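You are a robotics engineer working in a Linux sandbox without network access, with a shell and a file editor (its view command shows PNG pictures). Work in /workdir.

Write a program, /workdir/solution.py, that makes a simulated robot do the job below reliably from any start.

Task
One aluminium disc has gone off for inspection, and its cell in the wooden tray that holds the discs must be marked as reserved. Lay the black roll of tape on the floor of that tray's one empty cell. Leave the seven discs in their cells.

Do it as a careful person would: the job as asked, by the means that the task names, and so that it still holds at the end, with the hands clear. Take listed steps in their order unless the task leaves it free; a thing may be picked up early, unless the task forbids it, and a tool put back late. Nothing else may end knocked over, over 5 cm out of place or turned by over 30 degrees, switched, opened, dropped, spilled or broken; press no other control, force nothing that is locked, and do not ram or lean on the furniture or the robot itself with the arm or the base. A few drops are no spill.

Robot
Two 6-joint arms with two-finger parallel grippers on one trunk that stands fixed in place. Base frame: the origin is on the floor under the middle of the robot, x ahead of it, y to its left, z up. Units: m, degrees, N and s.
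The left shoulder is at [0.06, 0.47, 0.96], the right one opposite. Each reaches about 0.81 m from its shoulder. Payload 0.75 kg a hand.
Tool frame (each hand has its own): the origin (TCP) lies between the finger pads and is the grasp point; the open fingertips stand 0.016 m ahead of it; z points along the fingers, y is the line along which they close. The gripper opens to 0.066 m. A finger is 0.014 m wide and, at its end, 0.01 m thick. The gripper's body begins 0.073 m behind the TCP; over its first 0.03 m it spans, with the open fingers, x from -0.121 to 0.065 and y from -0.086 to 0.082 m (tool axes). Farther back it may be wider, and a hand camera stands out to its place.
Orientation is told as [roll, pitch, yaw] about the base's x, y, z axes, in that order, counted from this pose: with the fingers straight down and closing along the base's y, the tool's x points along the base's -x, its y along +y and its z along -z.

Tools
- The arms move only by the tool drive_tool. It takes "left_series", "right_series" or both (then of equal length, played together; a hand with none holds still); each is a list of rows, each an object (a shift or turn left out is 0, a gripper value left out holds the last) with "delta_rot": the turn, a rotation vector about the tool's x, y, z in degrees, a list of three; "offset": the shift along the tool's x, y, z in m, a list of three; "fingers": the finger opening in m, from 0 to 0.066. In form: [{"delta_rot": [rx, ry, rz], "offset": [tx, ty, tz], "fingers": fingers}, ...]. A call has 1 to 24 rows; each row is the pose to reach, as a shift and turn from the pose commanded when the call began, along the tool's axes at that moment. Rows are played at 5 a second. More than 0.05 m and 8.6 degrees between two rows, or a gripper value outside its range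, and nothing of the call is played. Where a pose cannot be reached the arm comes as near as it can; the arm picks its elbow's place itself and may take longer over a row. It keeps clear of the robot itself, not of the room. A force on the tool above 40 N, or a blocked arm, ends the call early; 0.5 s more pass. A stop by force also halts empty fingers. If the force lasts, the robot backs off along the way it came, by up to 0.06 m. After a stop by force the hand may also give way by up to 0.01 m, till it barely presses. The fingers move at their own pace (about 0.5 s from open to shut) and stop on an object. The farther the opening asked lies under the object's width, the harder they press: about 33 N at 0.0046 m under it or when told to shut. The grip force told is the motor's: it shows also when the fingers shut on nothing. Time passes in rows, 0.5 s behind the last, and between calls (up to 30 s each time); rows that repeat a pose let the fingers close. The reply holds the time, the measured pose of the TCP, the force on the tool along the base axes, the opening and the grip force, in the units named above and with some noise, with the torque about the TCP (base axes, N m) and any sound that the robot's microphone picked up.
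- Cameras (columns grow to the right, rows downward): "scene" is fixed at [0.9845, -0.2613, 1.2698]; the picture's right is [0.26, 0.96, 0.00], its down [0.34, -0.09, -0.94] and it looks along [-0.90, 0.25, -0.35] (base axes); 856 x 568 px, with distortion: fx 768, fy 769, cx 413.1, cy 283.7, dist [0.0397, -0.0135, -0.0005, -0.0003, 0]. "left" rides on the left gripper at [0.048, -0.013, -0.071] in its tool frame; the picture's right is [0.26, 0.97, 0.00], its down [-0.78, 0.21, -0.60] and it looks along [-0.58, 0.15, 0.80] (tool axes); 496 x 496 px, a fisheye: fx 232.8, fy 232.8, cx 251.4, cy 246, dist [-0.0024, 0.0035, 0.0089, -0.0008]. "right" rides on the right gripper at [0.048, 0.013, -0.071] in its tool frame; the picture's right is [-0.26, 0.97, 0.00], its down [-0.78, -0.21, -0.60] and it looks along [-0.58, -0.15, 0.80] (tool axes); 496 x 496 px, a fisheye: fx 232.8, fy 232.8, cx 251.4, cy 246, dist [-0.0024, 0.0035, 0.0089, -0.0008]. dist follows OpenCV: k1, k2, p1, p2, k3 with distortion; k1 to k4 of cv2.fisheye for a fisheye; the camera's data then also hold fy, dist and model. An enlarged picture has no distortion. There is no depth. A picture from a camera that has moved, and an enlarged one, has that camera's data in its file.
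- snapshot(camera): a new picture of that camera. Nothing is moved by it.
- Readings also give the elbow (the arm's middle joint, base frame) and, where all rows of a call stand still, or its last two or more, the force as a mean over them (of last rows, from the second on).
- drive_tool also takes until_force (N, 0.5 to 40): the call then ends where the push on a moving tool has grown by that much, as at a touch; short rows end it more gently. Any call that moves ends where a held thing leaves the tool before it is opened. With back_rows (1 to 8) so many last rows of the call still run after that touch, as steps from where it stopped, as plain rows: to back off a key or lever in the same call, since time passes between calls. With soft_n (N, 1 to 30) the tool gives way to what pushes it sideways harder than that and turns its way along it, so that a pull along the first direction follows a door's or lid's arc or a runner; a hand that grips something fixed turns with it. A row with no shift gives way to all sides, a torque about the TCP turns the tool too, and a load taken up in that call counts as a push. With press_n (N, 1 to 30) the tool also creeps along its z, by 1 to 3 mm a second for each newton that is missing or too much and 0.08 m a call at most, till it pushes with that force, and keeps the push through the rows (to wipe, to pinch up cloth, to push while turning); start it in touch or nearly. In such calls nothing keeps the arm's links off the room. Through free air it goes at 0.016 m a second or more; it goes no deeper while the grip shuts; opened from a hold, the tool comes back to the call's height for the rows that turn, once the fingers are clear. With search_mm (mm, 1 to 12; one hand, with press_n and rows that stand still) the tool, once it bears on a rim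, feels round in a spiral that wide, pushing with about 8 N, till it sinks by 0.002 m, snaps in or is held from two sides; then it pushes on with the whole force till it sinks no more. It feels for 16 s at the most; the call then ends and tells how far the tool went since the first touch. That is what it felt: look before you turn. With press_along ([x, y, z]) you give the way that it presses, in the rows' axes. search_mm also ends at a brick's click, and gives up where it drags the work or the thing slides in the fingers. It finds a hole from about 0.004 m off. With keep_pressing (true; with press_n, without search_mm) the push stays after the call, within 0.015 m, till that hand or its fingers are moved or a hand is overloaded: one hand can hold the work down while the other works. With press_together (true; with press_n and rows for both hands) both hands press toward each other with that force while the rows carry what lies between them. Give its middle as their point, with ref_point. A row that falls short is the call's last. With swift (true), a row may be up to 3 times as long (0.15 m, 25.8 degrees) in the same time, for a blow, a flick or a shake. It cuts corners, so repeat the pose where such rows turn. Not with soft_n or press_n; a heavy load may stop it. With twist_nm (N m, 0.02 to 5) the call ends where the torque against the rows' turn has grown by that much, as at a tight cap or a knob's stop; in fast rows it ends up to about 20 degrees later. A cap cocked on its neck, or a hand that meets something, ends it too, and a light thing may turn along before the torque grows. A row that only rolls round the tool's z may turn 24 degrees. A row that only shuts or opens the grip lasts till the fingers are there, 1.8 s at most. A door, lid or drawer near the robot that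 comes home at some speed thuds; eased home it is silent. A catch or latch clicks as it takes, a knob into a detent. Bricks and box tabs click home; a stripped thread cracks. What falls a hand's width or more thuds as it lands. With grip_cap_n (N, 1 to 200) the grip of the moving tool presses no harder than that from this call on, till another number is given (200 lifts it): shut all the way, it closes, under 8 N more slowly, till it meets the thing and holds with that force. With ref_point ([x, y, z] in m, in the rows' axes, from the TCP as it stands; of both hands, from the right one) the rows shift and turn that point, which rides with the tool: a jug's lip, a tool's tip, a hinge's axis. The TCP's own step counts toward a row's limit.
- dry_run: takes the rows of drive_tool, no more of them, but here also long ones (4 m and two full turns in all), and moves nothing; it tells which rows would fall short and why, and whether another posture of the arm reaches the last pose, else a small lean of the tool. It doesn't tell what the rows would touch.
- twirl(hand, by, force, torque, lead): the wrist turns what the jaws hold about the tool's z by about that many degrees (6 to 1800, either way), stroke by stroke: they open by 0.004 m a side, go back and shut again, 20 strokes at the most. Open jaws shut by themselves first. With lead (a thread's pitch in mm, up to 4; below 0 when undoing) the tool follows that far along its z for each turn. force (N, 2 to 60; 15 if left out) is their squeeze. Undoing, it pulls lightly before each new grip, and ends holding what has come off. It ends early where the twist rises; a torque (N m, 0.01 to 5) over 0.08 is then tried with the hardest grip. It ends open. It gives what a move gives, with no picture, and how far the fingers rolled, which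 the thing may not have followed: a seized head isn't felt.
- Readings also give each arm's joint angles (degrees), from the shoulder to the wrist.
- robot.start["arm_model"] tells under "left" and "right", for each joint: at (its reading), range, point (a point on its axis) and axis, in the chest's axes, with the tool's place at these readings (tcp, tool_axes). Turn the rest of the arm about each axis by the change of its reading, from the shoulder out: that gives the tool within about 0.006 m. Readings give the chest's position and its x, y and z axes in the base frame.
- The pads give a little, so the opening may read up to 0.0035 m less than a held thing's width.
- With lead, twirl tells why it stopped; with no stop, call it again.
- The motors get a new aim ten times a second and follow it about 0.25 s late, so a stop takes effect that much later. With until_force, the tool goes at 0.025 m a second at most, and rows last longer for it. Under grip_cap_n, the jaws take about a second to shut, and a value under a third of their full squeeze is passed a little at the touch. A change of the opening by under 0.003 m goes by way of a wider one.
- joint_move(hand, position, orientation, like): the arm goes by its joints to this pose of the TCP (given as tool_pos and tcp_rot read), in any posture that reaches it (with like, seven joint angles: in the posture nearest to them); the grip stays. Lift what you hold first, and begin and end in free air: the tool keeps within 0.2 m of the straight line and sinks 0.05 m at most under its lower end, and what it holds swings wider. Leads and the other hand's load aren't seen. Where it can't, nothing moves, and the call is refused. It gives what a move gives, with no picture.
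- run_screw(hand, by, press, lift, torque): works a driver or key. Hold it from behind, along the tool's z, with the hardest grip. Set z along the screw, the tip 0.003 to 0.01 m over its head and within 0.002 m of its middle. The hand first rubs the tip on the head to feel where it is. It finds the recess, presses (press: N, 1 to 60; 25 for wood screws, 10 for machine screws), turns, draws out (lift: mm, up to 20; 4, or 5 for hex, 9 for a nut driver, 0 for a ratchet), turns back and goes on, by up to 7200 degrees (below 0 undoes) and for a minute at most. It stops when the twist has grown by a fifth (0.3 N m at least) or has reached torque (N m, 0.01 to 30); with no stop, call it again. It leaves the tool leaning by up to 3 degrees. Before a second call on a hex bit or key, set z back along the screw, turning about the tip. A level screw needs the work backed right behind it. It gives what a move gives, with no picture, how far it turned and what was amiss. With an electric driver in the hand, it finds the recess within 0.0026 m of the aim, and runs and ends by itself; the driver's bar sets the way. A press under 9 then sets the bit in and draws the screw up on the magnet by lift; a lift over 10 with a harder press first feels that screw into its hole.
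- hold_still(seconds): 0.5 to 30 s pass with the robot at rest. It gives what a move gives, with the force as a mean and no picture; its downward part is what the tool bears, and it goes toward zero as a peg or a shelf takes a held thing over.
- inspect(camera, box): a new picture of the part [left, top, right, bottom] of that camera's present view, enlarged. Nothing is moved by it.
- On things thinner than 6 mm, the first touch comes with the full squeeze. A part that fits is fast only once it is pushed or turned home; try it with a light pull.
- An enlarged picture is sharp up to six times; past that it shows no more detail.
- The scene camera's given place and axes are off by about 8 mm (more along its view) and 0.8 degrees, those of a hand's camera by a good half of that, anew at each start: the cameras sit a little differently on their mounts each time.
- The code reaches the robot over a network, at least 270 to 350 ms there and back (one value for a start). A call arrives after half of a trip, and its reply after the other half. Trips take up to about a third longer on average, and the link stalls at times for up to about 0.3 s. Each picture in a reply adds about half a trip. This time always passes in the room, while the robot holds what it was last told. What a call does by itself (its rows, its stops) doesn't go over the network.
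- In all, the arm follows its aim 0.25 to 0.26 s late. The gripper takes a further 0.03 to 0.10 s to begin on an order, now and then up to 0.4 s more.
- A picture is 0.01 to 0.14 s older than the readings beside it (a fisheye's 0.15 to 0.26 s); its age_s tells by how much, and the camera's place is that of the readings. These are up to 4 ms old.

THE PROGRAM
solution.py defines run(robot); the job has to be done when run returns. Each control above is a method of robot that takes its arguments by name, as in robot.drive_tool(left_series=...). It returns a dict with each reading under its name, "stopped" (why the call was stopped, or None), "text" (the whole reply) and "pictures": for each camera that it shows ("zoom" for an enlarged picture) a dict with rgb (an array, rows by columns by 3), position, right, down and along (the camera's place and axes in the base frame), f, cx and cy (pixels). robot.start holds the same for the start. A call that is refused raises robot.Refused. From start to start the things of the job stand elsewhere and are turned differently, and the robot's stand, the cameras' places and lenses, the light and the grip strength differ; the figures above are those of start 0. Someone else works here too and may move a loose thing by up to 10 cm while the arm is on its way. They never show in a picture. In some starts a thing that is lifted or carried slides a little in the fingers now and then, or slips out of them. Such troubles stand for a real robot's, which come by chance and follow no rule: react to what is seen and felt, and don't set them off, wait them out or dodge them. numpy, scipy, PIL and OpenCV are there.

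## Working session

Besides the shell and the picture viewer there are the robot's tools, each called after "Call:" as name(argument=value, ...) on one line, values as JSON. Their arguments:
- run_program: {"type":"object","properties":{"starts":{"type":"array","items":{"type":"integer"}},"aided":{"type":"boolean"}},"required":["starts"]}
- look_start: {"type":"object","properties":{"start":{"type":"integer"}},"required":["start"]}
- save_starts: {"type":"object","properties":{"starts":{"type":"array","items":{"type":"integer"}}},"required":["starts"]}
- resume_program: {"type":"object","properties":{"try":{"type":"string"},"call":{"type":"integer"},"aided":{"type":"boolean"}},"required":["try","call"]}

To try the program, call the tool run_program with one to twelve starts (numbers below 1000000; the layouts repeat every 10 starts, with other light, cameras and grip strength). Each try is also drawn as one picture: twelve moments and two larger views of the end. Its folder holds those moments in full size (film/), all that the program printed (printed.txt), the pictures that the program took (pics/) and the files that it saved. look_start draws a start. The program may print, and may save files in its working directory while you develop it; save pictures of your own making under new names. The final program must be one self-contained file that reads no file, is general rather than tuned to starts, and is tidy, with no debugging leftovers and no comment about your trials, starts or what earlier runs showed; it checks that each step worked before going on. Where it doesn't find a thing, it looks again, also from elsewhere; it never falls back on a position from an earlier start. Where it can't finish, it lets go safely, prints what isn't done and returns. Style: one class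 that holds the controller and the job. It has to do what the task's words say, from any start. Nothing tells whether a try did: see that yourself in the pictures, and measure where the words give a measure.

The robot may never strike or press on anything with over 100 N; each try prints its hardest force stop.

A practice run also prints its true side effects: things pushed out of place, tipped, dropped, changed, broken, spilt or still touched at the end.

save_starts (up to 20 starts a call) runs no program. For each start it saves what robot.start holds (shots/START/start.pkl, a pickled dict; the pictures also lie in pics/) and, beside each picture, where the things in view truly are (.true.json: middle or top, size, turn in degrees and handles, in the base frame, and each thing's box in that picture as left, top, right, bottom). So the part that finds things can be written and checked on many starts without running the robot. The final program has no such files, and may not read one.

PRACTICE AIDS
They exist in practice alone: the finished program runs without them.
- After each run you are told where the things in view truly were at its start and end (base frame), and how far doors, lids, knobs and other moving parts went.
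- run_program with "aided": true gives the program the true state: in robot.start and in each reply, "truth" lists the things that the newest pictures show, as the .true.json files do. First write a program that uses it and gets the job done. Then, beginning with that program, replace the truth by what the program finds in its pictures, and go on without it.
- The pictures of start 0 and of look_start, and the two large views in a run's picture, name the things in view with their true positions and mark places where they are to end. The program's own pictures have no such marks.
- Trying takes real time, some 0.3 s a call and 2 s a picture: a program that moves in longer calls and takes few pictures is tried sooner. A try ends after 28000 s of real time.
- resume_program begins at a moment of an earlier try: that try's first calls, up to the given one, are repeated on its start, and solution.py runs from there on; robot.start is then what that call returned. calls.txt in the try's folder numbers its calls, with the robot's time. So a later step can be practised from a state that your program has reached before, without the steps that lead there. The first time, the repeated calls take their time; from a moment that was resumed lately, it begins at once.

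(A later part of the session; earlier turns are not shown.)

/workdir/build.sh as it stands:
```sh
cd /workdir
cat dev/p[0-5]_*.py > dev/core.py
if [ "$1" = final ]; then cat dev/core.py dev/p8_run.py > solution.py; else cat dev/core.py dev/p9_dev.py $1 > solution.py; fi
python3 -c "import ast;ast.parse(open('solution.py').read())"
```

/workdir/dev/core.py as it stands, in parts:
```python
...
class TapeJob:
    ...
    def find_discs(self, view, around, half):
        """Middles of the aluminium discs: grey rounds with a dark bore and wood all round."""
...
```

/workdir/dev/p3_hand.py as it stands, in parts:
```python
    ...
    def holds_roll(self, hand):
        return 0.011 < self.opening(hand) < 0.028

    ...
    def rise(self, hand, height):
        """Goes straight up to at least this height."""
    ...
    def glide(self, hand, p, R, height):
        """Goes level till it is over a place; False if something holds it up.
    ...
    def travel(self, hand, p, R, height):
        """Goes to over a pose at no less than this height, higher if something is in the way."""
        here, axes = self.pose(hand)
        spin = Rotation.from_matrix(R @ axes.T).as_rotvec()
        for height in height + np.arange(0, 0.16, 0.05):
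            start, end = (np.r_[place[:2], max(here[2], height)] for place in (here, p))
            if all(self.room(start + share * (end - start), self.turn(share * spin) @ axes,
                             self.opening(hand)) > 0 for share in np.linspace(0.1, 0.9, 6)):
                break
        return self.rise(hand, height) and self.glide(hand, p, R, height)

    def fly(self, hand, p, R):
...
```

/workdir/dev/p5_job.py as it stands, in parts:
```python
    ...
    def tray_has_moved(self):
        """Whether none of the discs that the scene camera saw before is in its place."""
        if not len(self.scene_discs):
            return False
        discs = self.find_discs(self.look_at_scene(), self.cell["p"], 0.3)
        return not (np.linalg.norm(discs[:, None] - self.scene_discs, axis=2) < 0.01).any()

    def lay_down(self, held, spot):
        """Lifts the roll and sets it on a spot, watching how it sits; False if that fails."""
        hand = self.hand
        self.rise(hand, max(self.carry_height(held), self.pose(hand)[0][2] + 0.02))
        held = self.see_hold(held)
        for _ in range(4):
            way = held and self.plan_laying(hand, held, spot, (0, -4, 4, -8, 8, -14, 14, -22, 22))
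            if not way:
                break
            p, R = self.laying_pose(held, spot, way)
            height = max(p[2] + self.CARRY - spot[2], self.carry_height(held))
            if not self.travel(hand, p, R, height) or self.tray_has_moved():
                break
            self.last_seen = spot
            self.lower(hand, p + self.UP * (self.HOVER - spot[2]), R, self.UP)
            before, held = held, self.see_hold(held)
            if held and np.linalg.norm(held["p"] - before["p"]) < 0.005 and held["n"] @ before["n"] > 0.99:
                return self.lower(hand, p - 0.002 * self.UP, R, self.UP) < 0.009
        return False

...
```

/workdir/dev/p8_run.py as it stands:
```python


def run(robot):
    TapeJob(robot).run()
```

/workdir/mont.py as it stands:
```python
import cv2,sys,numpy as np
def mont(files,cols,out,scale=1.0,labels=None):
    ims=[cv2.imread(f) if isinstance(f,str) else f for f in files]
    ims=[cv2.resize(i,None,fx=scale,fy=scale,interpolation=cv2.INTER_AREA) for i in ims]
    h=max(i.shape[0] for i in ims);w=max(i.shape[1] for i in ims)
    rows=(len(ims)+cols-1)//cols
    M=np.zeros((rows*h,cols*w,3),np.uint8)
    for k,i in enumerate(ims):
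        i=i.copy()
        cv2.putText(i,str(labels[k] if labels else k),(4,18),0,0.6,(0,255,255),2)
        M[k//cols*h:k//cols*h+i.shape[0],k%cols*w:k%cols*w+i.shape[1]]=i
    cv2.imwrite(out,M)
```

```bash
cd /workdir && for d in runs/011_*; do echo $d; awk '/^DROP/{f=1} f' $d/log.txt | grep "FIND roll\|TRACK\|HOLD\|PLAN\|INCELL" | cut -c1-170 | head -9;  awk '/^DROP/{f=1} f' $d/log.txt | grep LOOK | head -1 | sed 's/.*TAPE/TAPE/'; done
cat > dev/t_force.py <<'EOF'
import re,sys,numpy as np
for f in sys.argv[1:]:
    D=np.array([[np.linalg.norm(eval(m[0])),int(m[1])] for m in re.findall(r'F (\[.*?\]) w \S+ mg (-?\d+)',open(f).read())])
    print(f,[(lo,round(D[(D[:,1]>=lo)&(D[:,1]<hi),0].max())) for lo,hi in zip([-20,0,10,20,30,45,70],[0,10,20,30,45,70,999]) if ((D[:,1]>=lo)&(D[:,1]<hi)).any()])
EOF
python3 dev/t_force.py runs/011_*/log.txt
```

```text
runs/011_start22
FIND roll fisheye (array([ 0.39 , -0.158,  0.936]), 'err', array([-1.2,  0.3,  1.4]), 'sc', 0.66, False, array([-0.569, -0.612,  0.55 ]))
FIND roll fisheye (array([ 0.39 , -0.157,  0.933]), 'err', array([-0.5,  0.6, -2.3]), 'sc', 0.69, False, array([-0.598, -0.6  ,  0.532]))
INCELL False [45.7 74.6  4.7]
PLAN ('right', 'sc', 0.55, 'lean', -0.0, 'side', 1.0, 'swing', 0, array([ 0.476, -0.137,  0.928])) cpu 2.9
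TRACK [-4.5  4.   1.3] 0.51
FIND roll fisheye None
FIND roll fisheye (array([ 0.391, -0.157,  0.934]), 'err', array([-0.5,  0.6, -1.1]), 'sc', 0.7, False, array([-0.601, -0.6  ,  0.528]))
INCELL False [45.3 75.3  5.9]
PLAN ('right', 'sc', 0.63, 'lean', 5.0, 'side', 1.0, 'swing', 0, array([ 0.476, -0.137,  0.928])) cpu 2.4
TAPE [0.391, -0.158, 0.935] 57
runs/011_start23
FIND roll fisheye (array([ 0.541, -0.054,  0.946]), 'err', array([ 0.1,  2.7, -1.7]), 'sc', 0.64, False, array([-0.3  , -0.256,  0.919]))
FIND roll fisheye (array([ 0.54 , -0.055,  0.947]), 'err', array([-0.5,  2.4, -0.7]), 'sc', 0.64, False, array([-0.279, -0.184,  0.943]))
INCELL False [ 10.1 -45.8  19.3]
PLAN ('right', 'sc', 0.76, 'lean', 15.0, 'side', 1.0, 'swing', -75, array([ 0.515, -0.094,  0.928])) cpu 2.8
TRACK [-1.9  4.1 -0.9] 0.69
TRACK [-1.6  4.2 -1.4] 0.7
HOLD [ 1.2 26.5 14.4] was [ 4.1 24.5 13.6] lean 16.7 side 0.4 sc 0.81 err [-1.   4.2  1.2] tilt 16.8
HOLD [ 1.4 26.4 14.5] was [ 1.2 26.5 14.4] lean 17.1 side -0.0 sc 0.76 err [-0.3  4.8 -0.1] tilt 3.0
FIND roll fisheye (array([ 0.516, -0.095,  0.938]), 'err', array([-0.3,  2.5,  0.5]), 'sc', 0.78, True, array([0., 0., 1.]))
TAPE [0.541, -0.057, 0.948] 17
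runs/011_start28
FIND roll fisheye (array([ 0.473, -0.105,  0.944]), 'err', array([-2.5,  4.3, -2. ]), 'sc', 0.73, False, array([0.2  , 0.173, 0.964]))
FIND roll fisheye (array([ 0.473, -0.105,  0.944]), 'err', array([-1.9,  4.2, -2. ]), 'sc', 0.75, False, array([0.186, 0.164, 0.969]))
INCELL False [19.4 39.3 16. ]
PLAN ('right', 'sc', 0.85, 'lean', 25.0, 'side', 1.0, 'swing', 15, array([ 0.515, -0.09 ,  0.928])) cpu 3.0
TRACK [-2.5  3.2 -0.9] 0.77
TRACK [-2.8  3.  -0.8] 0.78
HOLD [ 2.1 26.5 15.9] was [ 5.5 24.5 14. ] lean 23.8 side 0.7 sc 0.79 err [-1.9  3.5 -0.6] tilt 14.0
HOLD [ 1.5 26.9 15.7] was [ 2.1 26.5 15.9] lean 18.9 side 0.2 sc 0.72 err [-1.8  5.4 -0.7] tilt 4.9
FIND roll fisheye (array([ 0.515, -0.089,  0.938]), 'err', array([-3. ,  4.1,  0.5]), 'sc', 0.77, True, array([0., 0., 1.]))
TAPE [0.475, -0.109, 0.946] 15
runs/011_start30
FIND roll fisheye (array([ 0.426, -0.123,  0.948]), 'err', array([ 1. , -0.3,  2.1]), 'sc', 0.66, False, array([ 0.216, -0.149,  0.965]))
FIND roll fisheye (array([ 0.425, -0.124,  0.947]), 'err', array([ 0.4, -0.9,  0.7]), 'sc', 0.65, False, array([ 0.233, -0.158,  0.96 ]))
INCELL False [44.8 21.  18.7]
PLAN ('right', 'sc', 0.91, 'lean', 15.0, 'side', 1.0, 'swing', 0, array([ 0.472, -0.141,  0.928])) cpu 2.6
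TRACK [ 0.  -0.4  1. ] 0.7
TRACK [0.2 0.3 0.6] 0.77
HOLD [ 1.  26.6 13.8] was [ 4.1 24.5 13.6] lean 15.4 side 0.7 sc 0.85 err [-0.5  1.2 -1. ] tilt 14.5
HOLD [ 1.2 26.1 13.3] was [ 1.  26.6 13.8] lean 14.9 side -0.5 sc 0.77 err [1.2 0.7 0.8] tilt 2.8
FIND roll fisheye (array([ 0.472, -0.14 ,  0.938]), 'err', array([ 0.5, -1.1,  0.5]), 'sc', 0.73, True, array([0., 0., 1.]))
TAPE [0.425, -0.123, 0.946] 15
runs/011_start36
FIND roll fisheye (array([ 0.492, -0.15 ,  0.933]), 'err', array([ 1.5, -1. , -1.5]), 'sc', 0.69, False, array([-0.553, -0.552,  0.624]))
FIND roll fisheye (array([ 0.494, -0.151,  0.932]), 'err', array([ 2.6, -2.1, -1.9]), 'sc', 0.7, False, array([-0.552, -0.576,  0.603]))
INCELL False [29.6 75.4  4.1]
PLAN ('right', 'sc', 0.43, 'lean', 30.0, 'side', -1.0, 'swing', -90, array([ 0.567, -0.118,  0.928])) cpu 3.7
TRACK [ 7.6  0.9 -0.4] 0.77
TRACK [ 8.   1.6 -0.5] 0.68
HOLD [  3.7 -25.4  15.7] was [  6.  -24.5  14. ] lean 30.6 side -1.3 sc 0.81 err [ 7.3  0.4 -1.2] tilt 53.4
HOLD [  3.9 -25.4  15.7] was [  3.7 -25.4  15.7] lean 30.3 side -1.3 sc 0.81 err [-1.1  2.1  1. ] tilt 6.3
FIND roll fisheye (array([ 0.568, -0.12 ,  0.938]), 'err', array([ 1.2, -0.8,  0.5]), 'sc', 0.83, True, array([0., 0., 1.]))
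TAPE [0.491, -0.149, 0.934] 53
runs/011_start39
FIND roll fisheye (array([0.455, 0.254, 0.943]), 'err', array([-1.4,  0.7, -1.1]), 'sc', 0.67, False, array([0.088, 0.081, 0.993]))
FIND roll fisheye (array([0.454, 0.251, 0.942]), 'err', array([-2. , -1.8, -1.7]), 'sc', 0.72, False, array([ 0.166, -0.016,  0.986]))
INCELL False [27.8  2.8 14.3]
PLAN ('left', 'sc', 0.92, 'lean', -0.0, 'side', 1.0, 'swing', -60, array([0.482, 0.254, 0.928])) cpu 1.9
TRACK [-2.3  0.3 -0.5] 0.75
TRACK [-2.2  0.2  0.4] 0.72
HOLD [ 0.2 26.2 15.5] was [ 1.8 24.5 12. ] lean -1.0 side -0.3 sc 0.85 err [-1.  -0.6  0.2] tilt 9.2
HOLD [ 0.4 26.3 15.4] was [ 0.2 26.2 15.5] lean -0.7 side -0.3 sc 0.75 err [-0.7 -1.3  0.1] tilt 1.3
FIND roll fisheye (array([0.482, 0.254, 0.938]), 'err', array([-0.9, -0.6,  0.5]), 'sc', 0.82, True, array([0., 0., 1.]))
TAPE [0.456, 0.253, 0.944] 11
runs/011_start22/log.txt [(10, 33), (20, 35), (30, 32), (45, 29), (70, 25)]
runs/011_start23/log.txt [(0, 34), (10, 37), (20, 35), (30, 33), (45, 31), (70, 16)]
runs/011_start28/log.txt [(0, 30), (10, 38), (20, 36), (30, 32), (45, 28), (70, 21)]
runs/011_start30/log.txt [(0, 30), (10, 34), (20, 33), (30, 30), (45, 27), (70, 23)]
runs/011_start36/log.txt [(20, 26), (30, 27), (45, 27), (70, 20)]
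runs/011_start39/log.txt [(20, 28), (30, 25), (45, 25), (70, 24)]
```

View /workdir/runs/011_start22/film.png

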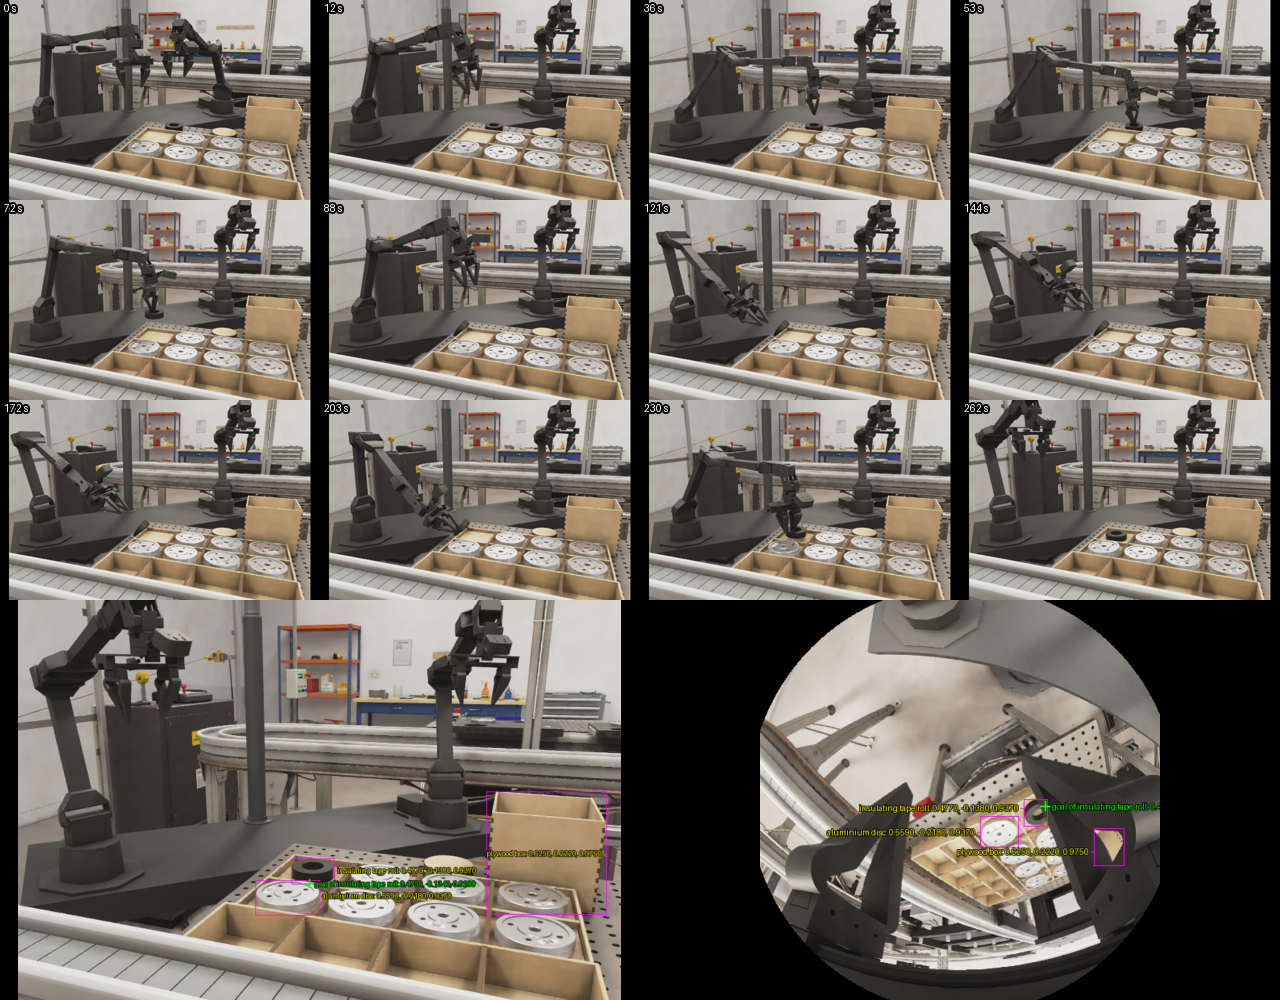

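```bash
cd /workdir && python3 - <<'EOF'
s=open('dev/p3_hand.py').read()
s=s.replace('''        return self.rise(hand, height) and self.glide(hand, p, R, height)
''','''        return any(self.rise(hand, height) and self.glide(hand, p, R, height) for _ in range(2))
''')
open('dev/p3_hand.py','w').write(s)
s=open('dev/p5_job.py').read()
s=s.replace('''        """Whether none of the discs that the scene camera saw before is in its place."""
        if not len(self.scene_discs):
            return False
        discs = self.find_discs(self.look_at_scene(), self.cell["p"], 0.3)
        return not (np.linalg.norm(discs[:, None] - self.scene_discs, axis=2) < 0.01).any()
''','''        """Whether the scene camera sees discs, but none where it saw one before."""
        discs = self.find_discs(self.look_at_scene(), self.cell["p"], 0.3)
        shifts = np.linalg.norm(discs[:, None] - self.scene_discs, axis=2)
        return shifts.size > 0 and shifts.min() > 0.01
''')
s=s.replace('''            if not self.travel(hand, p, R, height) or self.tray_has_moved():
''','''            if not (self.travel(hand, p, R, height) and self.holds_roll(hand)) or self.tray_has_moved():
''')
open('dev/p5_job.py','w').write(s)
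EOF
cat > dev/x_fall.py <<'EOF'

class Fall(Dev):
    """blind scene camera; first roll searches fail; first plan is a relay; tray seems moved once"""
    finds = 0; plans = 0; checks = 0
    def look_at_scene(self):
        v = super().look_at_scene(); v['clear'] = v['clear'] * 0; v['clear'][5:9, 5:9] = 1; return v
    def find_roll(self, view, *a):
        self.finds += view['model'] == 'fisheye'
        return None if view['model'] == 'fisheye' and self.finds <= 4 else super().find_roll(view, *a)
    def plan_grasp(self, hand, roll, spot):
        p = super().plan_grasp(hand, roll, spot)
        if not self.grasps_tried and spot is self.cell['p']: p['score'] = -np.inf; p.pop('hand', 0)
        return p
    def tray_has_moved(self):
        self.checks += 1
        return super().tray_has_moved() or self.checks == 2

def run(robot):
    import io, contextlib
    with open('log.txt', 'w', buffering=1) as f, contextlib.redirect_stdout(f):
        Fall(robot).run()
    L = open('log.txt').read().splitlines()
    print(' | '.join(l[:45] for l in L if l.split()[0] in ('PLAN', 'PICK', 'LAY', 'PUTBACK', 'Done:', 'Not', 'DROP')))
EOF
sh build.sh dev/x_fall.py
```

```text
(no output)
```

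Call:
run_program(starts=[25,32,37,19], aided=true)

```text
start 25: the program ran to its end; ended at 81 s after 37 calls; force stops 0; side effects: none; picture: runs/012_start25/film.png
truly, at the start (base frame, m): insulating tape roll middle [0.546, 0.13, 0.909], turned 1.0 degrees; disc tray cell 1 top [0.606, -0.003, 0.928], turned -45.0 degrees; plywood disc middle [0.646, 0.251, 0.912], turned -45.0 degrees; aluminium disc middle [0.687, 0.078, 0.937], turned -5.0 degrees; aluminium disc middle [0.689, -0.087, 0.937], turned -45.0 degrees
truly, at the end (base frame, m): insulating tape roll middle [0.546, 0.13, 0.909], turned 1.0 degrees; disc tray cell 1 top [0.606, -0.003, 0.928], turned -45.0 degrees
PLAN None cpu 4.3 | Not done: the roll of tape could not be laid

start 32: the program ran to its end; ended at 419 s after 240 calls; force stops 0; side effects: none; picture: runs/012_start32/film.png
truly, at the start (base frame, m): insulating tape roll middle [0.355, -0.003, 0.909], turned -44.0 degrees; disc tray cell 1 top [0.475, -0.134, 0.928], turned -45.0 degrees; plywood disc middle [0.515, 0.12, 0.912], turned -45.0 degrees; aluminium disc middle [0.559, -0.218, 0.937], turned -45.0 degrees; aluminium disc middle [0.556, -0.053, 0.937], turned -5.0 degrees; aluminium disc middle [0.638, 0.028, 0.937], turned 35.0 degrees; plywood box middle [0.625, 0.222, 0.975], turned -45.0 degrees; aluminium disc middle [0.64, -0.136, 0.937], turned -5.0 degrees; disc tray middle [0.639, -0.054, 0.92], turned -45.0 degrees
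truly, at the end (base frame, m): insulating tape roll middle [0.477, -0.14, 0.937], turned -46.0 degrees; disc tray cell 1 top [0.475, -0.134, 0.928], turned -45.0 degrees; aluminium disc middle [0.559, -0.218, 0.937], turned -45.0 degrees
PLAN ('left', 'sc', 0.65, 'lean', 40.0, 'side | PLAN ('right', 'sc', 0.71, 'lean', 25.0, 'sid | PLAN ('right', 'sc', 0.79, 'lean', 40.0, 'sid | PICK True 0.0186 | LAY False 0.0 | PLAN ('right', 'sc', 0.9, 'lean', 15.0, 'side | PICK True 0.0181 | LAY False 0.0177 | PUTBACK | PLAN ('right', 'sc', 0.89, 'lean', 20.0, 'sid | PICK True 0.0183 | LAY True 0.0181 | Done: the roll lies in the empty cell.

start 37: the program ran to its end; ended at 209 s after 126 calls; force stops 0; side effects: none; picture: runs/012_start37/film.png
truly, at the start (base frame, m): insulating tape roll middle [0.426, -0.005, 0.909], turned -45.0 degrees; disc tray cell 1 top [0.559, -0.121, 0.928], turned -45.0 degrees; aluminium disc middle [0.643, -0.204, 0.937], turned -45.0 degrees; plywood disc middle [0.6, 0.133, 0.912], turned -45.0 degrees; aluminium disc middle [0.641, -0.04, 0.937], turned -5.0 degrees; aluminium disc middle [0.724, -0.123, 0.937], turned -5.0 degrees
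truly, at the end (base frame, m): insulating tape roll middle [0.563, -0.129, 0.937], turned -77.0 degrees; disc tray cell 1 top [0.559, -0.121, 0.928], turned -45.0 degrees
PLAN ('right', 'sc', 0.78, 'lean', 35.0, 'sid | PICK False 0.0402 | PLAN ('right', 'sc', 0.87, 'lean', 25.0, 'sid | PICK True 0.0186 | LAY True 0.0188 | Done: the roll lies in the empty cell.

start 19: the program ran to its end; ended at 44 s after 21 calls; force stops 0; side effects: none; picture: runs/012_start19/film.png
truly, at the start (base frame, m): insulating tape roll middle [0.327, 0.239, 0.909], turned -58.0 degrees; disc tray cell 1 top [0.481, 0.253, 0.928], turned 0.0 degrees; plywood disc middle [0.33, 0.461, 0.912], turned 0.0 degrees; aluminium disc middle [0.481, 0.368, 0.937], turned 40.0 degrees; aluminium disc middle [0.481, 0.483, 0.937], turned 80.0 degrees; plywood box middle [0.335, 0.611, 0.975], turned 0.0 degrees; disc tray middle [0.54, 0.426, 0.92], turned 0.0 degrees; aluminium disc middle [0.599, 0.368, 0.937], turned 40.0 degrees; aluminium disc middle [0.599, 0.253, 0.937], turned 0.0 degrees; aluminium disc middle [0.599, 0.483, 0.937], turned 80.0 degrees
truly, at the end (base frame, m): insulating tape roll middle [0.327, 0.239, 0.909], turned -58.0 degrees; disc tray cell 1 top [0.481, 0.253, 0.928], turned 0.0 degrees; plywood disc middle [0.33, 0.461, 0.912], turned 0.0 degrees; aluminium disc middle [0.481, 0.368, 0.937], turned 40.0 degrees; aluminium disc middle [0.481, 0.483, 0.937], turned 80.0 degrees; disc tray middle [0.54, 0.426, 0.92], turned 0.0 degrees; aluminium disc middle [0.599, 0.368, 0.937], turned 40.0 degrees; aluminium disc middle [0.599, 0.483, 0.937], turned 80.0 degrees; aluminium disc middle [0.599, 0.253, 0.937], turned 0.0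 degrees
PLAN None cpu 2.1 | Not done: the roll of tape could not be laid
```

```bash
cd /workdir && for s in 25 19 32 37; do echo == $s; grep -v "^  drive\|LOWER" runs/012_start$s/log.txt | cut -c1-175 | head -42; done
```

```text
== 25
FIND cell radial None
LOOK v00 #4 left True tool [0.237 0.09  1.133] E [-1.2 -1.6  0.4] dz 1.5 lens [ 2.4 -0.5 -1.9] 0.73 TAPE [0.546, 0.13, 0.909] 0
FIND cell fisheye None
LOOK v01 #6 left True tool [0.378 0.2   1.15 ] E [-1.4 -2.   0.5] dz 1.4 lens [ 2.5 -0.5 -2. ] 0.73 TAPE [0.546, 0.13, 0.909] 0
FIND cell fisheye None
LOOK v02 #8 left True tool [0.472 0.397 1.137] E [-1.2 -1.9  0.4] dz 2.4 lens [ 2.5 -0.5 -2. ] 0.73 TAPE [0.546, 0.13, 0.909] 0
FIND cell fisheye None
LOOK v03 #10 left False tool [0.44  0.647 1.141] E [-1.2 -1.9  0.4] dz 2.4 lens [ 2.5 -0.5 -2. ] 0.73 TAPE [0.546, 0.13, 0.909] 0
FIND cell fisheye None
LOOK v04 #13 right True tool [ 0.23  -0.096  1.142] E [-0.7 -0.2  0.2] dz 2.1 lens [-3.4 -0.3  1.1] 0.52 TAPE [0.546, 0.13, 0.909] 0
FIND cell fisheye None
LOOK v05 #15 right True tool [ 0.385 -0.195  1.142] E [-0.6 -0.   0.2] dz 1.6 lens [-3.3 -0.2  0.8] 0.62 TAPE [0.546, 0.13, 0.909] 0
FIND cell fisheye (array([ 0.61 , -0.015,  0.928]), 'err', array([  4.1, -12.5,   0. ]), 'sc', 0.28, 3)
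FIND roll radial None
LOOK v06 #17 right True tool [ 0.551 -0.078  1.074] E [-0.1 -0.4 -0.3] dz 0.1 lens [-3.3 -0.2  0.8] 0.63 TAPE [0.546, 0.13, 0.909] 0
FIND cell fisheye None
LOOK v07 #19 right True tool [ 0.58  -0.113  1.077] E [ 0.1 -1.5 -0.5] dz 2.2 lens [-3.3 -0.3  0.9] 0.64 TAPE [0.546, 0.13, 0.909] 0
FIND cell fisheye None
LOOK v08 #21 right True tool [ 0.53  -0.05   1.078] E [ 0.2  0.4 -0.6] dz -1.1 lens [-3.3 -0.3  0.9] 0.64 TAPE [0.546, 0.13, 0.909] 0
FIND cell fisheye None
LOOK v09 #23 right True tool [ 0.562 -0.071  1.091] E [-0.1 -0.3 -0.3] dz 0.5 lens [-3.3 -0.3  0.9] 0.64 TAPE [0.546, 0.13, 0.909] 0
FIND cell fisheye None
FIND roll radial None
LOOK v10 #27 right True tool [ 0.575 -0.062  1.042] E [-0.1 -0.3 -0.3] dz 0.3 lens [-3.3 -0.3  0.9] 0.64 TAPE [0.546, 0.13, 0.909] 0
LOOK v11 #29 right True tool [ 0.591 -0.085  1.057] E [ 0.  -1.4 -0.5] dz 1.5 lens [-3.3 -0.3  0.9] 0.64 TAPE [0.546, 0.13, 0.909] 0
LOOK v12 #31 right True tool [ 0.548 -0.046  1.043] E [ 0.2  0.4 -0.7] dz -1.3 lens [-3.3 -0.3  0.9] 0.64 TAPE [0.546, 0.13, 0.909] 0
LOOK v13 #33 right True tool [ 0.242 -0.084  1.133] E [-0.9 -0.2 -0.4] dz 2.4 lens [-3.3 -0.3  0.9] 0.64 TAPE [0.546, 0.13, 0.909] 0
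FIND roll fisheye (array([0.552, 0.123, 0.909]), 'err', array([ 6.3, -6.8,  0.5]), 'sc', 0.89, True, array([0., 0., 1.]))
LOOK v14 #36 left True tool [0.551 0.139 1.046] E [-1.6 -2.   0.6] dz 2.6 lens [ 2.5 -0.5 -2. ] 0.73 TAPE [0.546, 0.13, 0.909] 0
FIND roll fisheye (array([0.547, 0.133, 0.909]), 'err', array([1. , 3.3, 0.5]), 'sc', 0.67, True, array([0., 0., 1.]))
INCELL False [151.5 -56.2 -18.5]
PLAN None cpu 4.3
Not done: the roll of tape could not be laid in the empty cell.
== 19
FIND cell radial None
LOOK v00 #4 left True tool [0.234 0.092 1.141] E [-0.3  0.8  0.1] dz 2.0 lens [-7.4  2.9  7.6] 0.7 TAPE [0.327, 0.239, 0.909] 0
FIND cell fisheye None
LOOK v01 #6 left True tool [0.381 0.197 1.135] E [-0.5  0.1  0.2] dz -2.5 lens [-7.5  2.9  7.7] 0.73 TAPE [0.327, 0.239, 0.909] 0
FIND cell fisheye (array([0.477, 0.249, 0.928]), 'err', array([-4. , -4.3,  0. ]), 'sc', 1.0, 4)
FIND roll radial None
LOOK v02 #8 left True tool [0.499 0.247 1.108] E [-1.   0.8  0.3] dz -0.5 lens [-7.5  2.9  7.6] 0.74 TAPE [0.327, 0.239, 0.909] 0
FIND cell fisheye (array([0.481, 0.252, 0.928]), 'err', array([-0.1, -1.1,  0. ]), 'sc', 1.0, 4)
FIND roll radial None
LOOK v03 #12 left True tool [0.52  0.244 1.059] E [-0.2  0.5  0.2] dz -2.4 lens [-7.5  2.9  7.6] 0.76 TAPE [0.327, 0.239, 0.909] 0
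LOOK v04 #14 left True tool [0.523 0.259 1.054] E [-0.9  1.3  0.3] dz -0.8 lens [-7.5  2.9  7.6] 0.76 TAPE [0.327, 0.239, 0.909] 0
LOOK v05 #16 left True tool [0.511 0.233 1.061] E [-0.4  0.8  0.2] dz -1.0 lens [-7.5  2.9  7.6] 0.76 TAPE [0.327, 0.239, 0.909] 0
LOOK v06 #18 left True tool [0.234 0.087 1.135] E [-0.5  0.6  0.3] dz 0.8 lens [-7.5  2.9  7.6] 0.76 TAPE [0.327, 0.239, 0.909] 0
FIND roll fisheye (array([0.317, 0.238, 0.915]), 'err', array([-10.2,  -1. ,   5.6]), 'sc', 0.73, False, array([-0.034,  0.093,  0.995]))
LOOK v07 #20 left True tool [0.358 0.212 1.054] E [-0.6  0.5  0.3] dz -1.0 lens [-7.5  2.9  7.6] 0.76 TAPE [0.327, 0.239, 0.909] 0
FIND roll fisheye (array([0.324, 0.237, 0.909]), 'err', array([-2.5, -2.3,  0.5]), 'sc', 0.7, True, array([0., 0., 1.]))
INCELL False [156.7  11.6 -18.5]
PLAN None cpu 2.1
Not done: the roll of tape could not be laid in the empty cell.
== 32
FIND cell radial None
LOOK v00 #4 left True tool [0.239 0.085 1.136] E [ 2.  -1.4 -0.7] dz 1.7 lens [ 0.2 -0.3 -7.4] 0.64 TAPE [0.355, -0.003, 0.909] 0
FIND cell fisheye None
LOOK v01 #6 left True tool [0.377 0.203 1.149] E [ 2.  -1.2 -0.7] dz 1.9 lens [ 0.2 -0.3 -7.3] 0.71 TAPE [0.355, -0.003, 0.909] 0
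FIND cell fisheye None
LOOK v02 #8 left False tool [0.473 0.396 1.14 ] E [ 2.  -1.2 -0.7] dz 1.9 lens [ 0.2 -0.3 -7.3] 0.71 TAPE [0.355, -0.003, 0.909] 0
FIND cell fisheye None
LOOK v03 #10 left False tool [0.442 0.649 1.139] E [ 2.  -1.2 -0.7] dz 1.9 lens [ 0.2 -0.3 -7.1] 0.72 TAPE [0.355, -0.003, 0.909] 0
FIND cell fisheye None
LOOK v04 #13 right True tool [ 0.233 -0.094  1.144] E [-0.6  0.3  0.2] dz -0.6 lens [0. 0. 0.] 0.0 TAPE [0.355, -0.003, 0.909] 0
FIND cell fisheye None
LOOK v05 #15 right True tool [ 0.381 -0.194  1.137] E [-0.8 -0.1  0.3] dz -1.8 lens [ 3.3  1.3 -4.2] 0.66 TAPE [0.355, -0.003, 0.909] 0
FIND cell fisheye (array([ 0.477, -0.141,  0.928]), 'err', array([ 2. , -6.6,  0. ]), 'sc', 0.46, 5)
FIND roll radial None
LOOK v06 #17 right True tool [ 0.478 -0.158  1.106] E [-0.8 -0.4  0.3] dz -2.1 lens [ 3.4  1.4 -4.3] 0.67 TAPE [0.355, -0.003, 0.909] 0
FIND cell fisheye (array([ 0.477, -0.137,  0.928]), 'err', array([ 1.8, -2.9,  0. ]), 'sc', 0.29, 6)
FIND roll radial None
LOOK v07 #21 right True tool [ 0.497 -0.142  1.067] E [-0.8 -0.4  0.3] dz -1.7 lens [ 3.3  1.4 -4.2] 0.67 TAPE [0.355, -0.003, 0.909] 0
LOOK v08 #23 right True tool [ 0.492 -0.136  1.049] E [-1.  -0.8  0.3] dz -1.0 lens [ 3.3  1.4 -4.2] 0.67 TAPE [0.355, -0.003, 0.909] 0
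LOOK v09 #25 right True tool [ 0.489 -0.152  1.083] E [-0.6  0.1  0.2] dz -3.0 lens [ 3.3  1.4 -4.2] 0.67 TAPE [0.355, -0.003, 0.909] 0
LOOK v10 #27 right True tool [ 0.242 -0.083  1.128] E [-0.6  0.3  0.2] dz -4.0 lens [ 3.3  1.4 -4.2] 0.67 TAPE [0.355, -0.003, 0.909] 0
FIND roll fisheye (array([ 0.359, -0.006,  0.909]), 'err', array([ 4.2, -3.2,  0.5]), 'sc', 0.73, True, array([0., 0., 1.]))
LOOK v11 #29 right True tool [ 0.365 -0.016  1.062] E [-0.7 -0.   0.2] dz -4.1 lens [ 3.3  1.4 -4.2] 0.67 TAPE [0.355, -0.003, 0.909] 0
FIND roll fisheye (array([ 0.356, -0.001,  0.909]), 'err', array([0.6, 1.5, 0.5]), 'sc', 0.68, True, array([0., 0., 1.]))
INCELL False [181.6  -7.  -18.5]
PLAN ('left', 'sc', 0.65, 'lean', 40.0, 'side', 1.0, 'swing', -15, array([0.456, 0.018, 0.9  ])) cpu 8.3
LOOK v12 #32 left True tool [ 0.439 -0.057  1.081] E [ 2.4 -1.1 -1. ] dz 3.4 lens [ 0.2 -0.3 -7.1] 0.72 TAPE [0.355, -0.003, 0.909] 0
FIND cell fisheye (array([ 0.473, -0.139,  0.928]), 'err', array([-2.5, -4.5,  0. ]), 'sc', 0.75, 7)
FIND roll fisheye None
LOOK v13 #35 left True tool [ 0.371 -0.001  1.029] E [ 2.  -1.1 -0.9] dz 3.3 lens [ 0.2 -0.3 -7.1] 0.72 TAPE [0.355, -0.003, 0.909] 0
FIND roll fisheye (array([ 0.356, -0.003,  0.909]), 'err', array([ 1. , -0.3,  0.5]), 'sc', 0.72, True, array([0., 0., 1.]))
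INCELL False [178.2  -8.8 -18.5]
PLAN ('right', 'sc', 0.71, 'lean', 25.0, 'side', -1.0, 'swing', 75, array([0.456, 0.018, 0.9  ])) cpu 10.7
LOOK v14 #38 right True tool [ 0.472 -0.158  1.113] E [-0.8 -0.2  0.3] dz -2.1 lens [ 3.3  1.4 -4.2] 0.67 TAPE [0.355, -0.003, 0.909] 0
FIND cell fisheye None
LOOK v15 #40 right True tool [ 0.477 -0.155  1.103] E [-1.  -0.9  0.4] dz -1.8 lens [ 3.3  1.4 -4.2] 0.67 TAPE [0.355, -0.003, 0.909] 0
FIND cell fisheye (array([ 0.475, -0.136,  0.928]), 'err', array([ 0. , -2.5,  0. ]), 'sc', 0.28, 5)
FIND roll fisheye (array([0.359, 0.   , 0.909]), 'err', array([4. , 3. , 0.5]), 'sc', 0.8, True, array([0., 0., 1.]))
LOOK v16 #43 right True tool [ 0.371 -0.01   1.078] E [-0.7  0.   0.3] dz -4.0 lens [ 3.3  1.4 -4.2] 0.67 TAPE [0.355, -0.003, 0.909] 0
FIND roll fisheye (array([ 0.356, -0.002,  0.909]), 'err', array([1.1, 1.3, 0.5]), 'sc', 0.64, True, array([0., 0., 1.]))
INCELL False [179.6  -7.6 -18.5]
PLAN ('right', 'sc', 0.79, 'lean', 40.0, 'side', -1.0, 'swing', 0, array([0.456, 0.018, 0.9  ])) cpu 7.9
== 37
FIND cell radial None
LOOK v00 #4 left True tool [0.239 0.089 1.139] E [ 1.4 -1.  -0.5] dz 3.6 lens [ 4.4 -8.4 -3.4] 0.63 TAPE [0.426, -0.005, 0.909] 0
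FIND cell fisheye None
LOOK v01 #6 left True tool [0.376 0.203 1.145] E [ 1.5 -1.1 -0.5] dz 2.5 lens [ 4.3 -8.4 -3.2] 0.69 TAPE [0.426, -0.005, 0.909] 0
FIND cell fisheye None
LOOK v02 #8 left False tool [0.474 0.398 1.139] E [ 1.5 -1.1 -0.5] dz 2.5 lens [ 4.3 -8.4 -3.4] 0.7 TAPE [0.426, -0.005, 0.909] 0
FIND cell fisheye None
LOOK v03 #10 left False tool [0.438 0.647 1.139] E [ 1.5 -1.1 -0.5] dz 2.5 lens [ 4.4 -8.4 -3.3] 0.7 TAPE [0.426, -0.005, 0.909] 0
FIND cell fisheye None
LOOK v04 #13 right True tool [ 0.234 -0.093  1.143] E [-0.5  2.3  0.1] dz -1.9 lens [0.8 2.4 2.3] 0.6 TAPE [0.426, -0.005, 0.909] 0
FIND cell fisheye (array([ 0.551, -0.136,  0.928]), 'err', array([ -8. , -14.8,   0. ]), 'sc', 1.0, 2)
FIND roll radial None
LOOK v05 #15 right True tool [ 0.532 -0.157  1.098] E [-0.   2.2 -0.1] dz -3.0 lens [0.8 2.3 2.4] 0.71 TAPE [0.426, -0.005, 0.909] 0
FIND cell fisheye (array([ 0.559, -0.121,  0.928]), 'err', array([-0.5,  0.1,  0. ]), 'sc', 1.0, 7)
FIND roll radial None
LOOK v06 #19 right True tool [ 0.559 -0.14   1.067] E [-0.   2.3 -0.1] dz -2.7 lens [0.7 2.3 2.6] 0.76 TAPE [0.426, -0.005, 0.909] 0
LOOK v07 #21 right True tool [ 0.561 -0.144  1.044] E [-0.6  0.9  0.2] dz -1.6 lens [0.8 2.3 2.5] 0.77 TAPE [0.426, -0.005, 0.909] 0
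LOOK v08 #23 right True tool [ 0.535 -0.14   1.072] E [ 1.2  2.8 -0.9] dz -4.5 lens [0.8 2.3 2.5] 0.77 TAPE [0.426, -0.005, 0.909] 0
LOOK v09 #25 right True tool [ 0.237 -0.085  1.136] E [-0.6  2.  -0.2] dz -2.1 lens [0.8 2.3 2.5] 0.77 TAPE [0.426, -0.005, 0.909] 0
FIND roll fisheye (array([ 0.427, -0.007,  0.909]), 'err', array([ 1.1, -1.6,  0.5]), 'sc', 0.76, True, array([0., 0., 1.]))
LOOK v10 #27 right True tool [ 0.424 -0.023  1.057] E [-0.3  2.1 -0.3] dz -2.7 lens [0.8 2.3 2.5] 0.77 TAPE [0.426, -0.005, 0.909] 0
FIND roll fisheye (array([0.423, 0.002, 0.909]), 'err', array([-3. ,  6.6,  0.5]), 'sc', 0.7, True, array([0., 0., 1.]))
INCELL False [181.9  17.5 -18.5]
PLAN ('right', 'sc', 0.78, 'lean', 35.0, 'side', -1.0, 'swing', 0, array([0.502, 0.044, 0.9  ])) cpu 5.3
LOOK v11 #42 right True tool [0.4   0.011 0.981] E [ 0.2  2.3 -0.7] dz -3.7 lens [0.8 2.3 2.5] 0.77 TAPE [0.426, -0.005, 0.909] 0
TRACK [-6.3  7.   0.5] 0.78
LOOK v12 #49 right True tool [0.398 0.015 0.954] E [ 0.2  2.3 -0.7] dz -3.4 lens [0.8 2.3 2.5] 0.77 TAPE [0.429, -0.099, 0.909] 0
TRACK [-14.   95.2   0.5] 0.16
PICK False 0.0402
LOOK v13 #56 right True tool [ 0.531 -0.158  1.099] E [-0.   2.3 -0.5] dz -3.0 lens [0.8 2.3 2.5] 0.77 TAPE [0.429, -0.099, 0.909] 0
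FIND cell fisheye (array([ 0.557, -0.121,  0.928]), 'err', array([-1.9,  0.2,  0. ]), 'sc', 1.0, 7)
FIND roll fisheye (array([ 0.429, -0.091,  0.909]), 'err', array([0.4, 8.4, 0.5]), 'sc', 0.54, True, array([0., 0., 1.]))
LOOK v14 #59 right True tool [ 0.449 -0.091  1.048] E [-0.8  2.2 -0.3] dz -1.6 lens [0.8 2.3 2.5] 0.77 TAPE [0.429, -0.099, 0.909] 0
FIND roll fisheye (array([ 0.426, -0.093,  0.909]), 'err', array([-3.2,  6.2,  0.5]), 'sc', 0.67, True, array([0., 0., 1.]))
INCELL False [110.2  76.6 -18.5]
PLAN ('right', 'sc', 0.87, 'lean', 25.0, 'side', 1.0, 'swing', -15, array([ 0.557, -0.121,  0.928])) cpu 2.9
LOOK v15 #72 right True tool [ 0.436 -0.115  0.982] E [ 0.3  2.6 -0.9] dz -3.3 lens [0.8 2.3 2.5] 0.77 TAPE [0.429, -0.099, 0.909] 0
TRACK [-3.1  7.5  0.5] 0.78
LOOK v16 #80 right True tool [ 0.438 -0.113  0.953] E [ 0.4  2.6 -0.9] dz -3.2 lens [0.8 2.3 2.5] 0.77 TAPE [0.429, -0.099, 0.909] 0
TRACK [-3.7  7.6  0.5] 0.8
PICK True 0.0186
LOOK v17 #90 right True tool [ 0.438 -0.113  0.992] E [ 0.3  2.6 -0.9] dz -3.5 lens [0.8 2.3 2.5] 0.77 TAPE [0.431, -0.096, 0.979] 0
```

View /workdir/runs/012_start25/film.png

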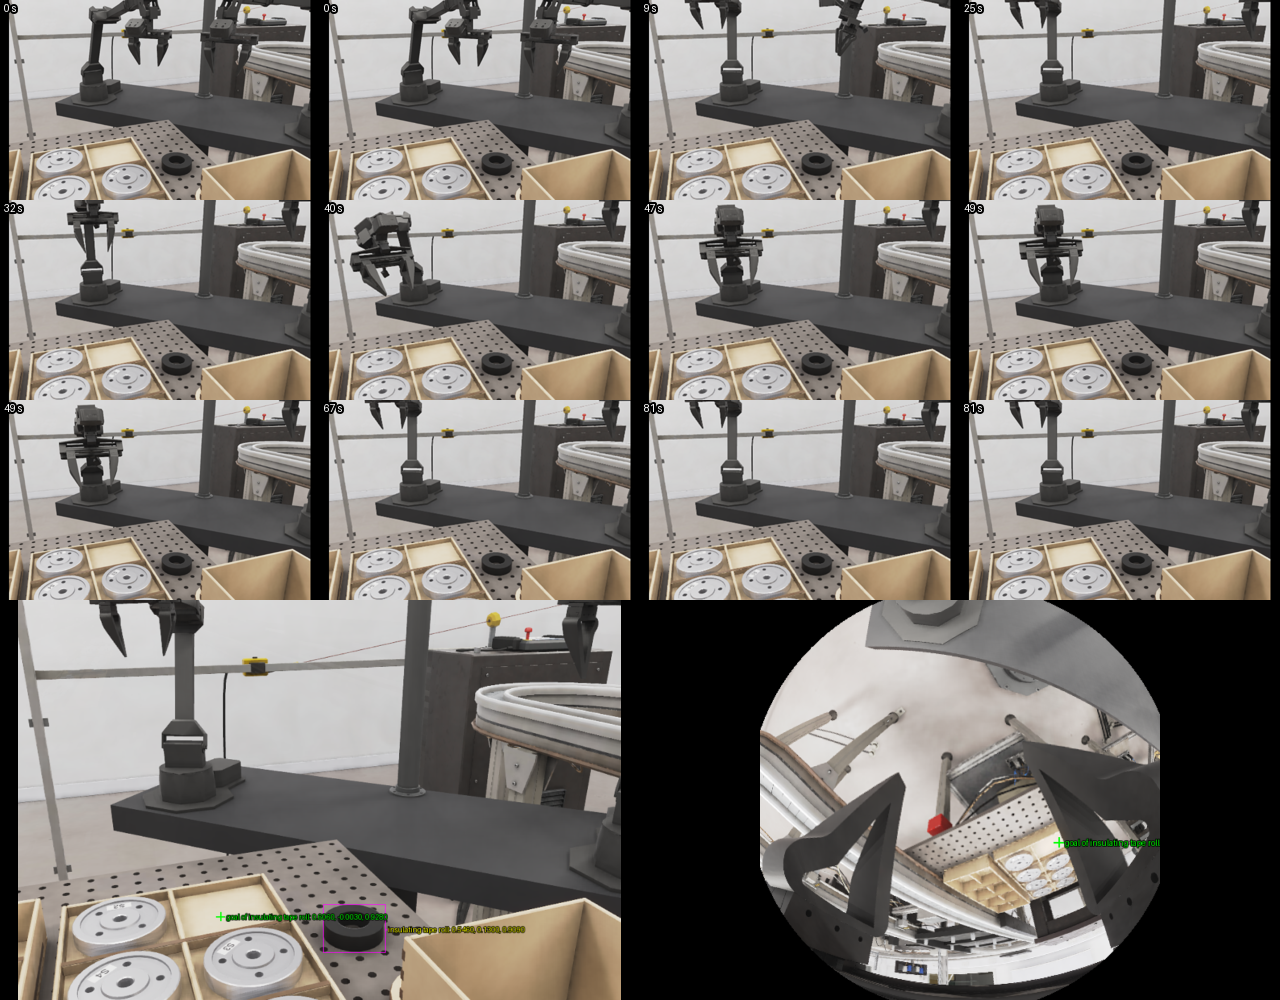

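```bash
cd /workdir && cat dev/show.py && OMP_NUM_THREADS=1 python3 dev/show.py 012_start25:5,6,8 012_start32:6,14,15
```

```text
import sys,pickle,numpy as np,cv2
sys.path.insert(0,'.')
from mont import mont
ims=[];L=[]
for a in sys.argv[1:]:
    d,ks=a.split(':')
    for k in ks.split(','):
        v=pickle.load(open(f'runs/{d}/v{int(k):02d}.pkl','rb')); im=v['rgb'][:,:,::-1].copy()
        cs,_=cv2.findContours(v['clear8'].astype(np.uint8),cv2.RETR_LIST,cv2.CHAIN_APPROX_NONE); cv2.drawContours(im,cs,-1,(0,200,0),1)
        ims.append(im);L.append(d.split('start')[1]+':'+k)
mont(ims,min(4,len(ims)),'m1.png',.8 if len(ims)>4 else 1,L)
```

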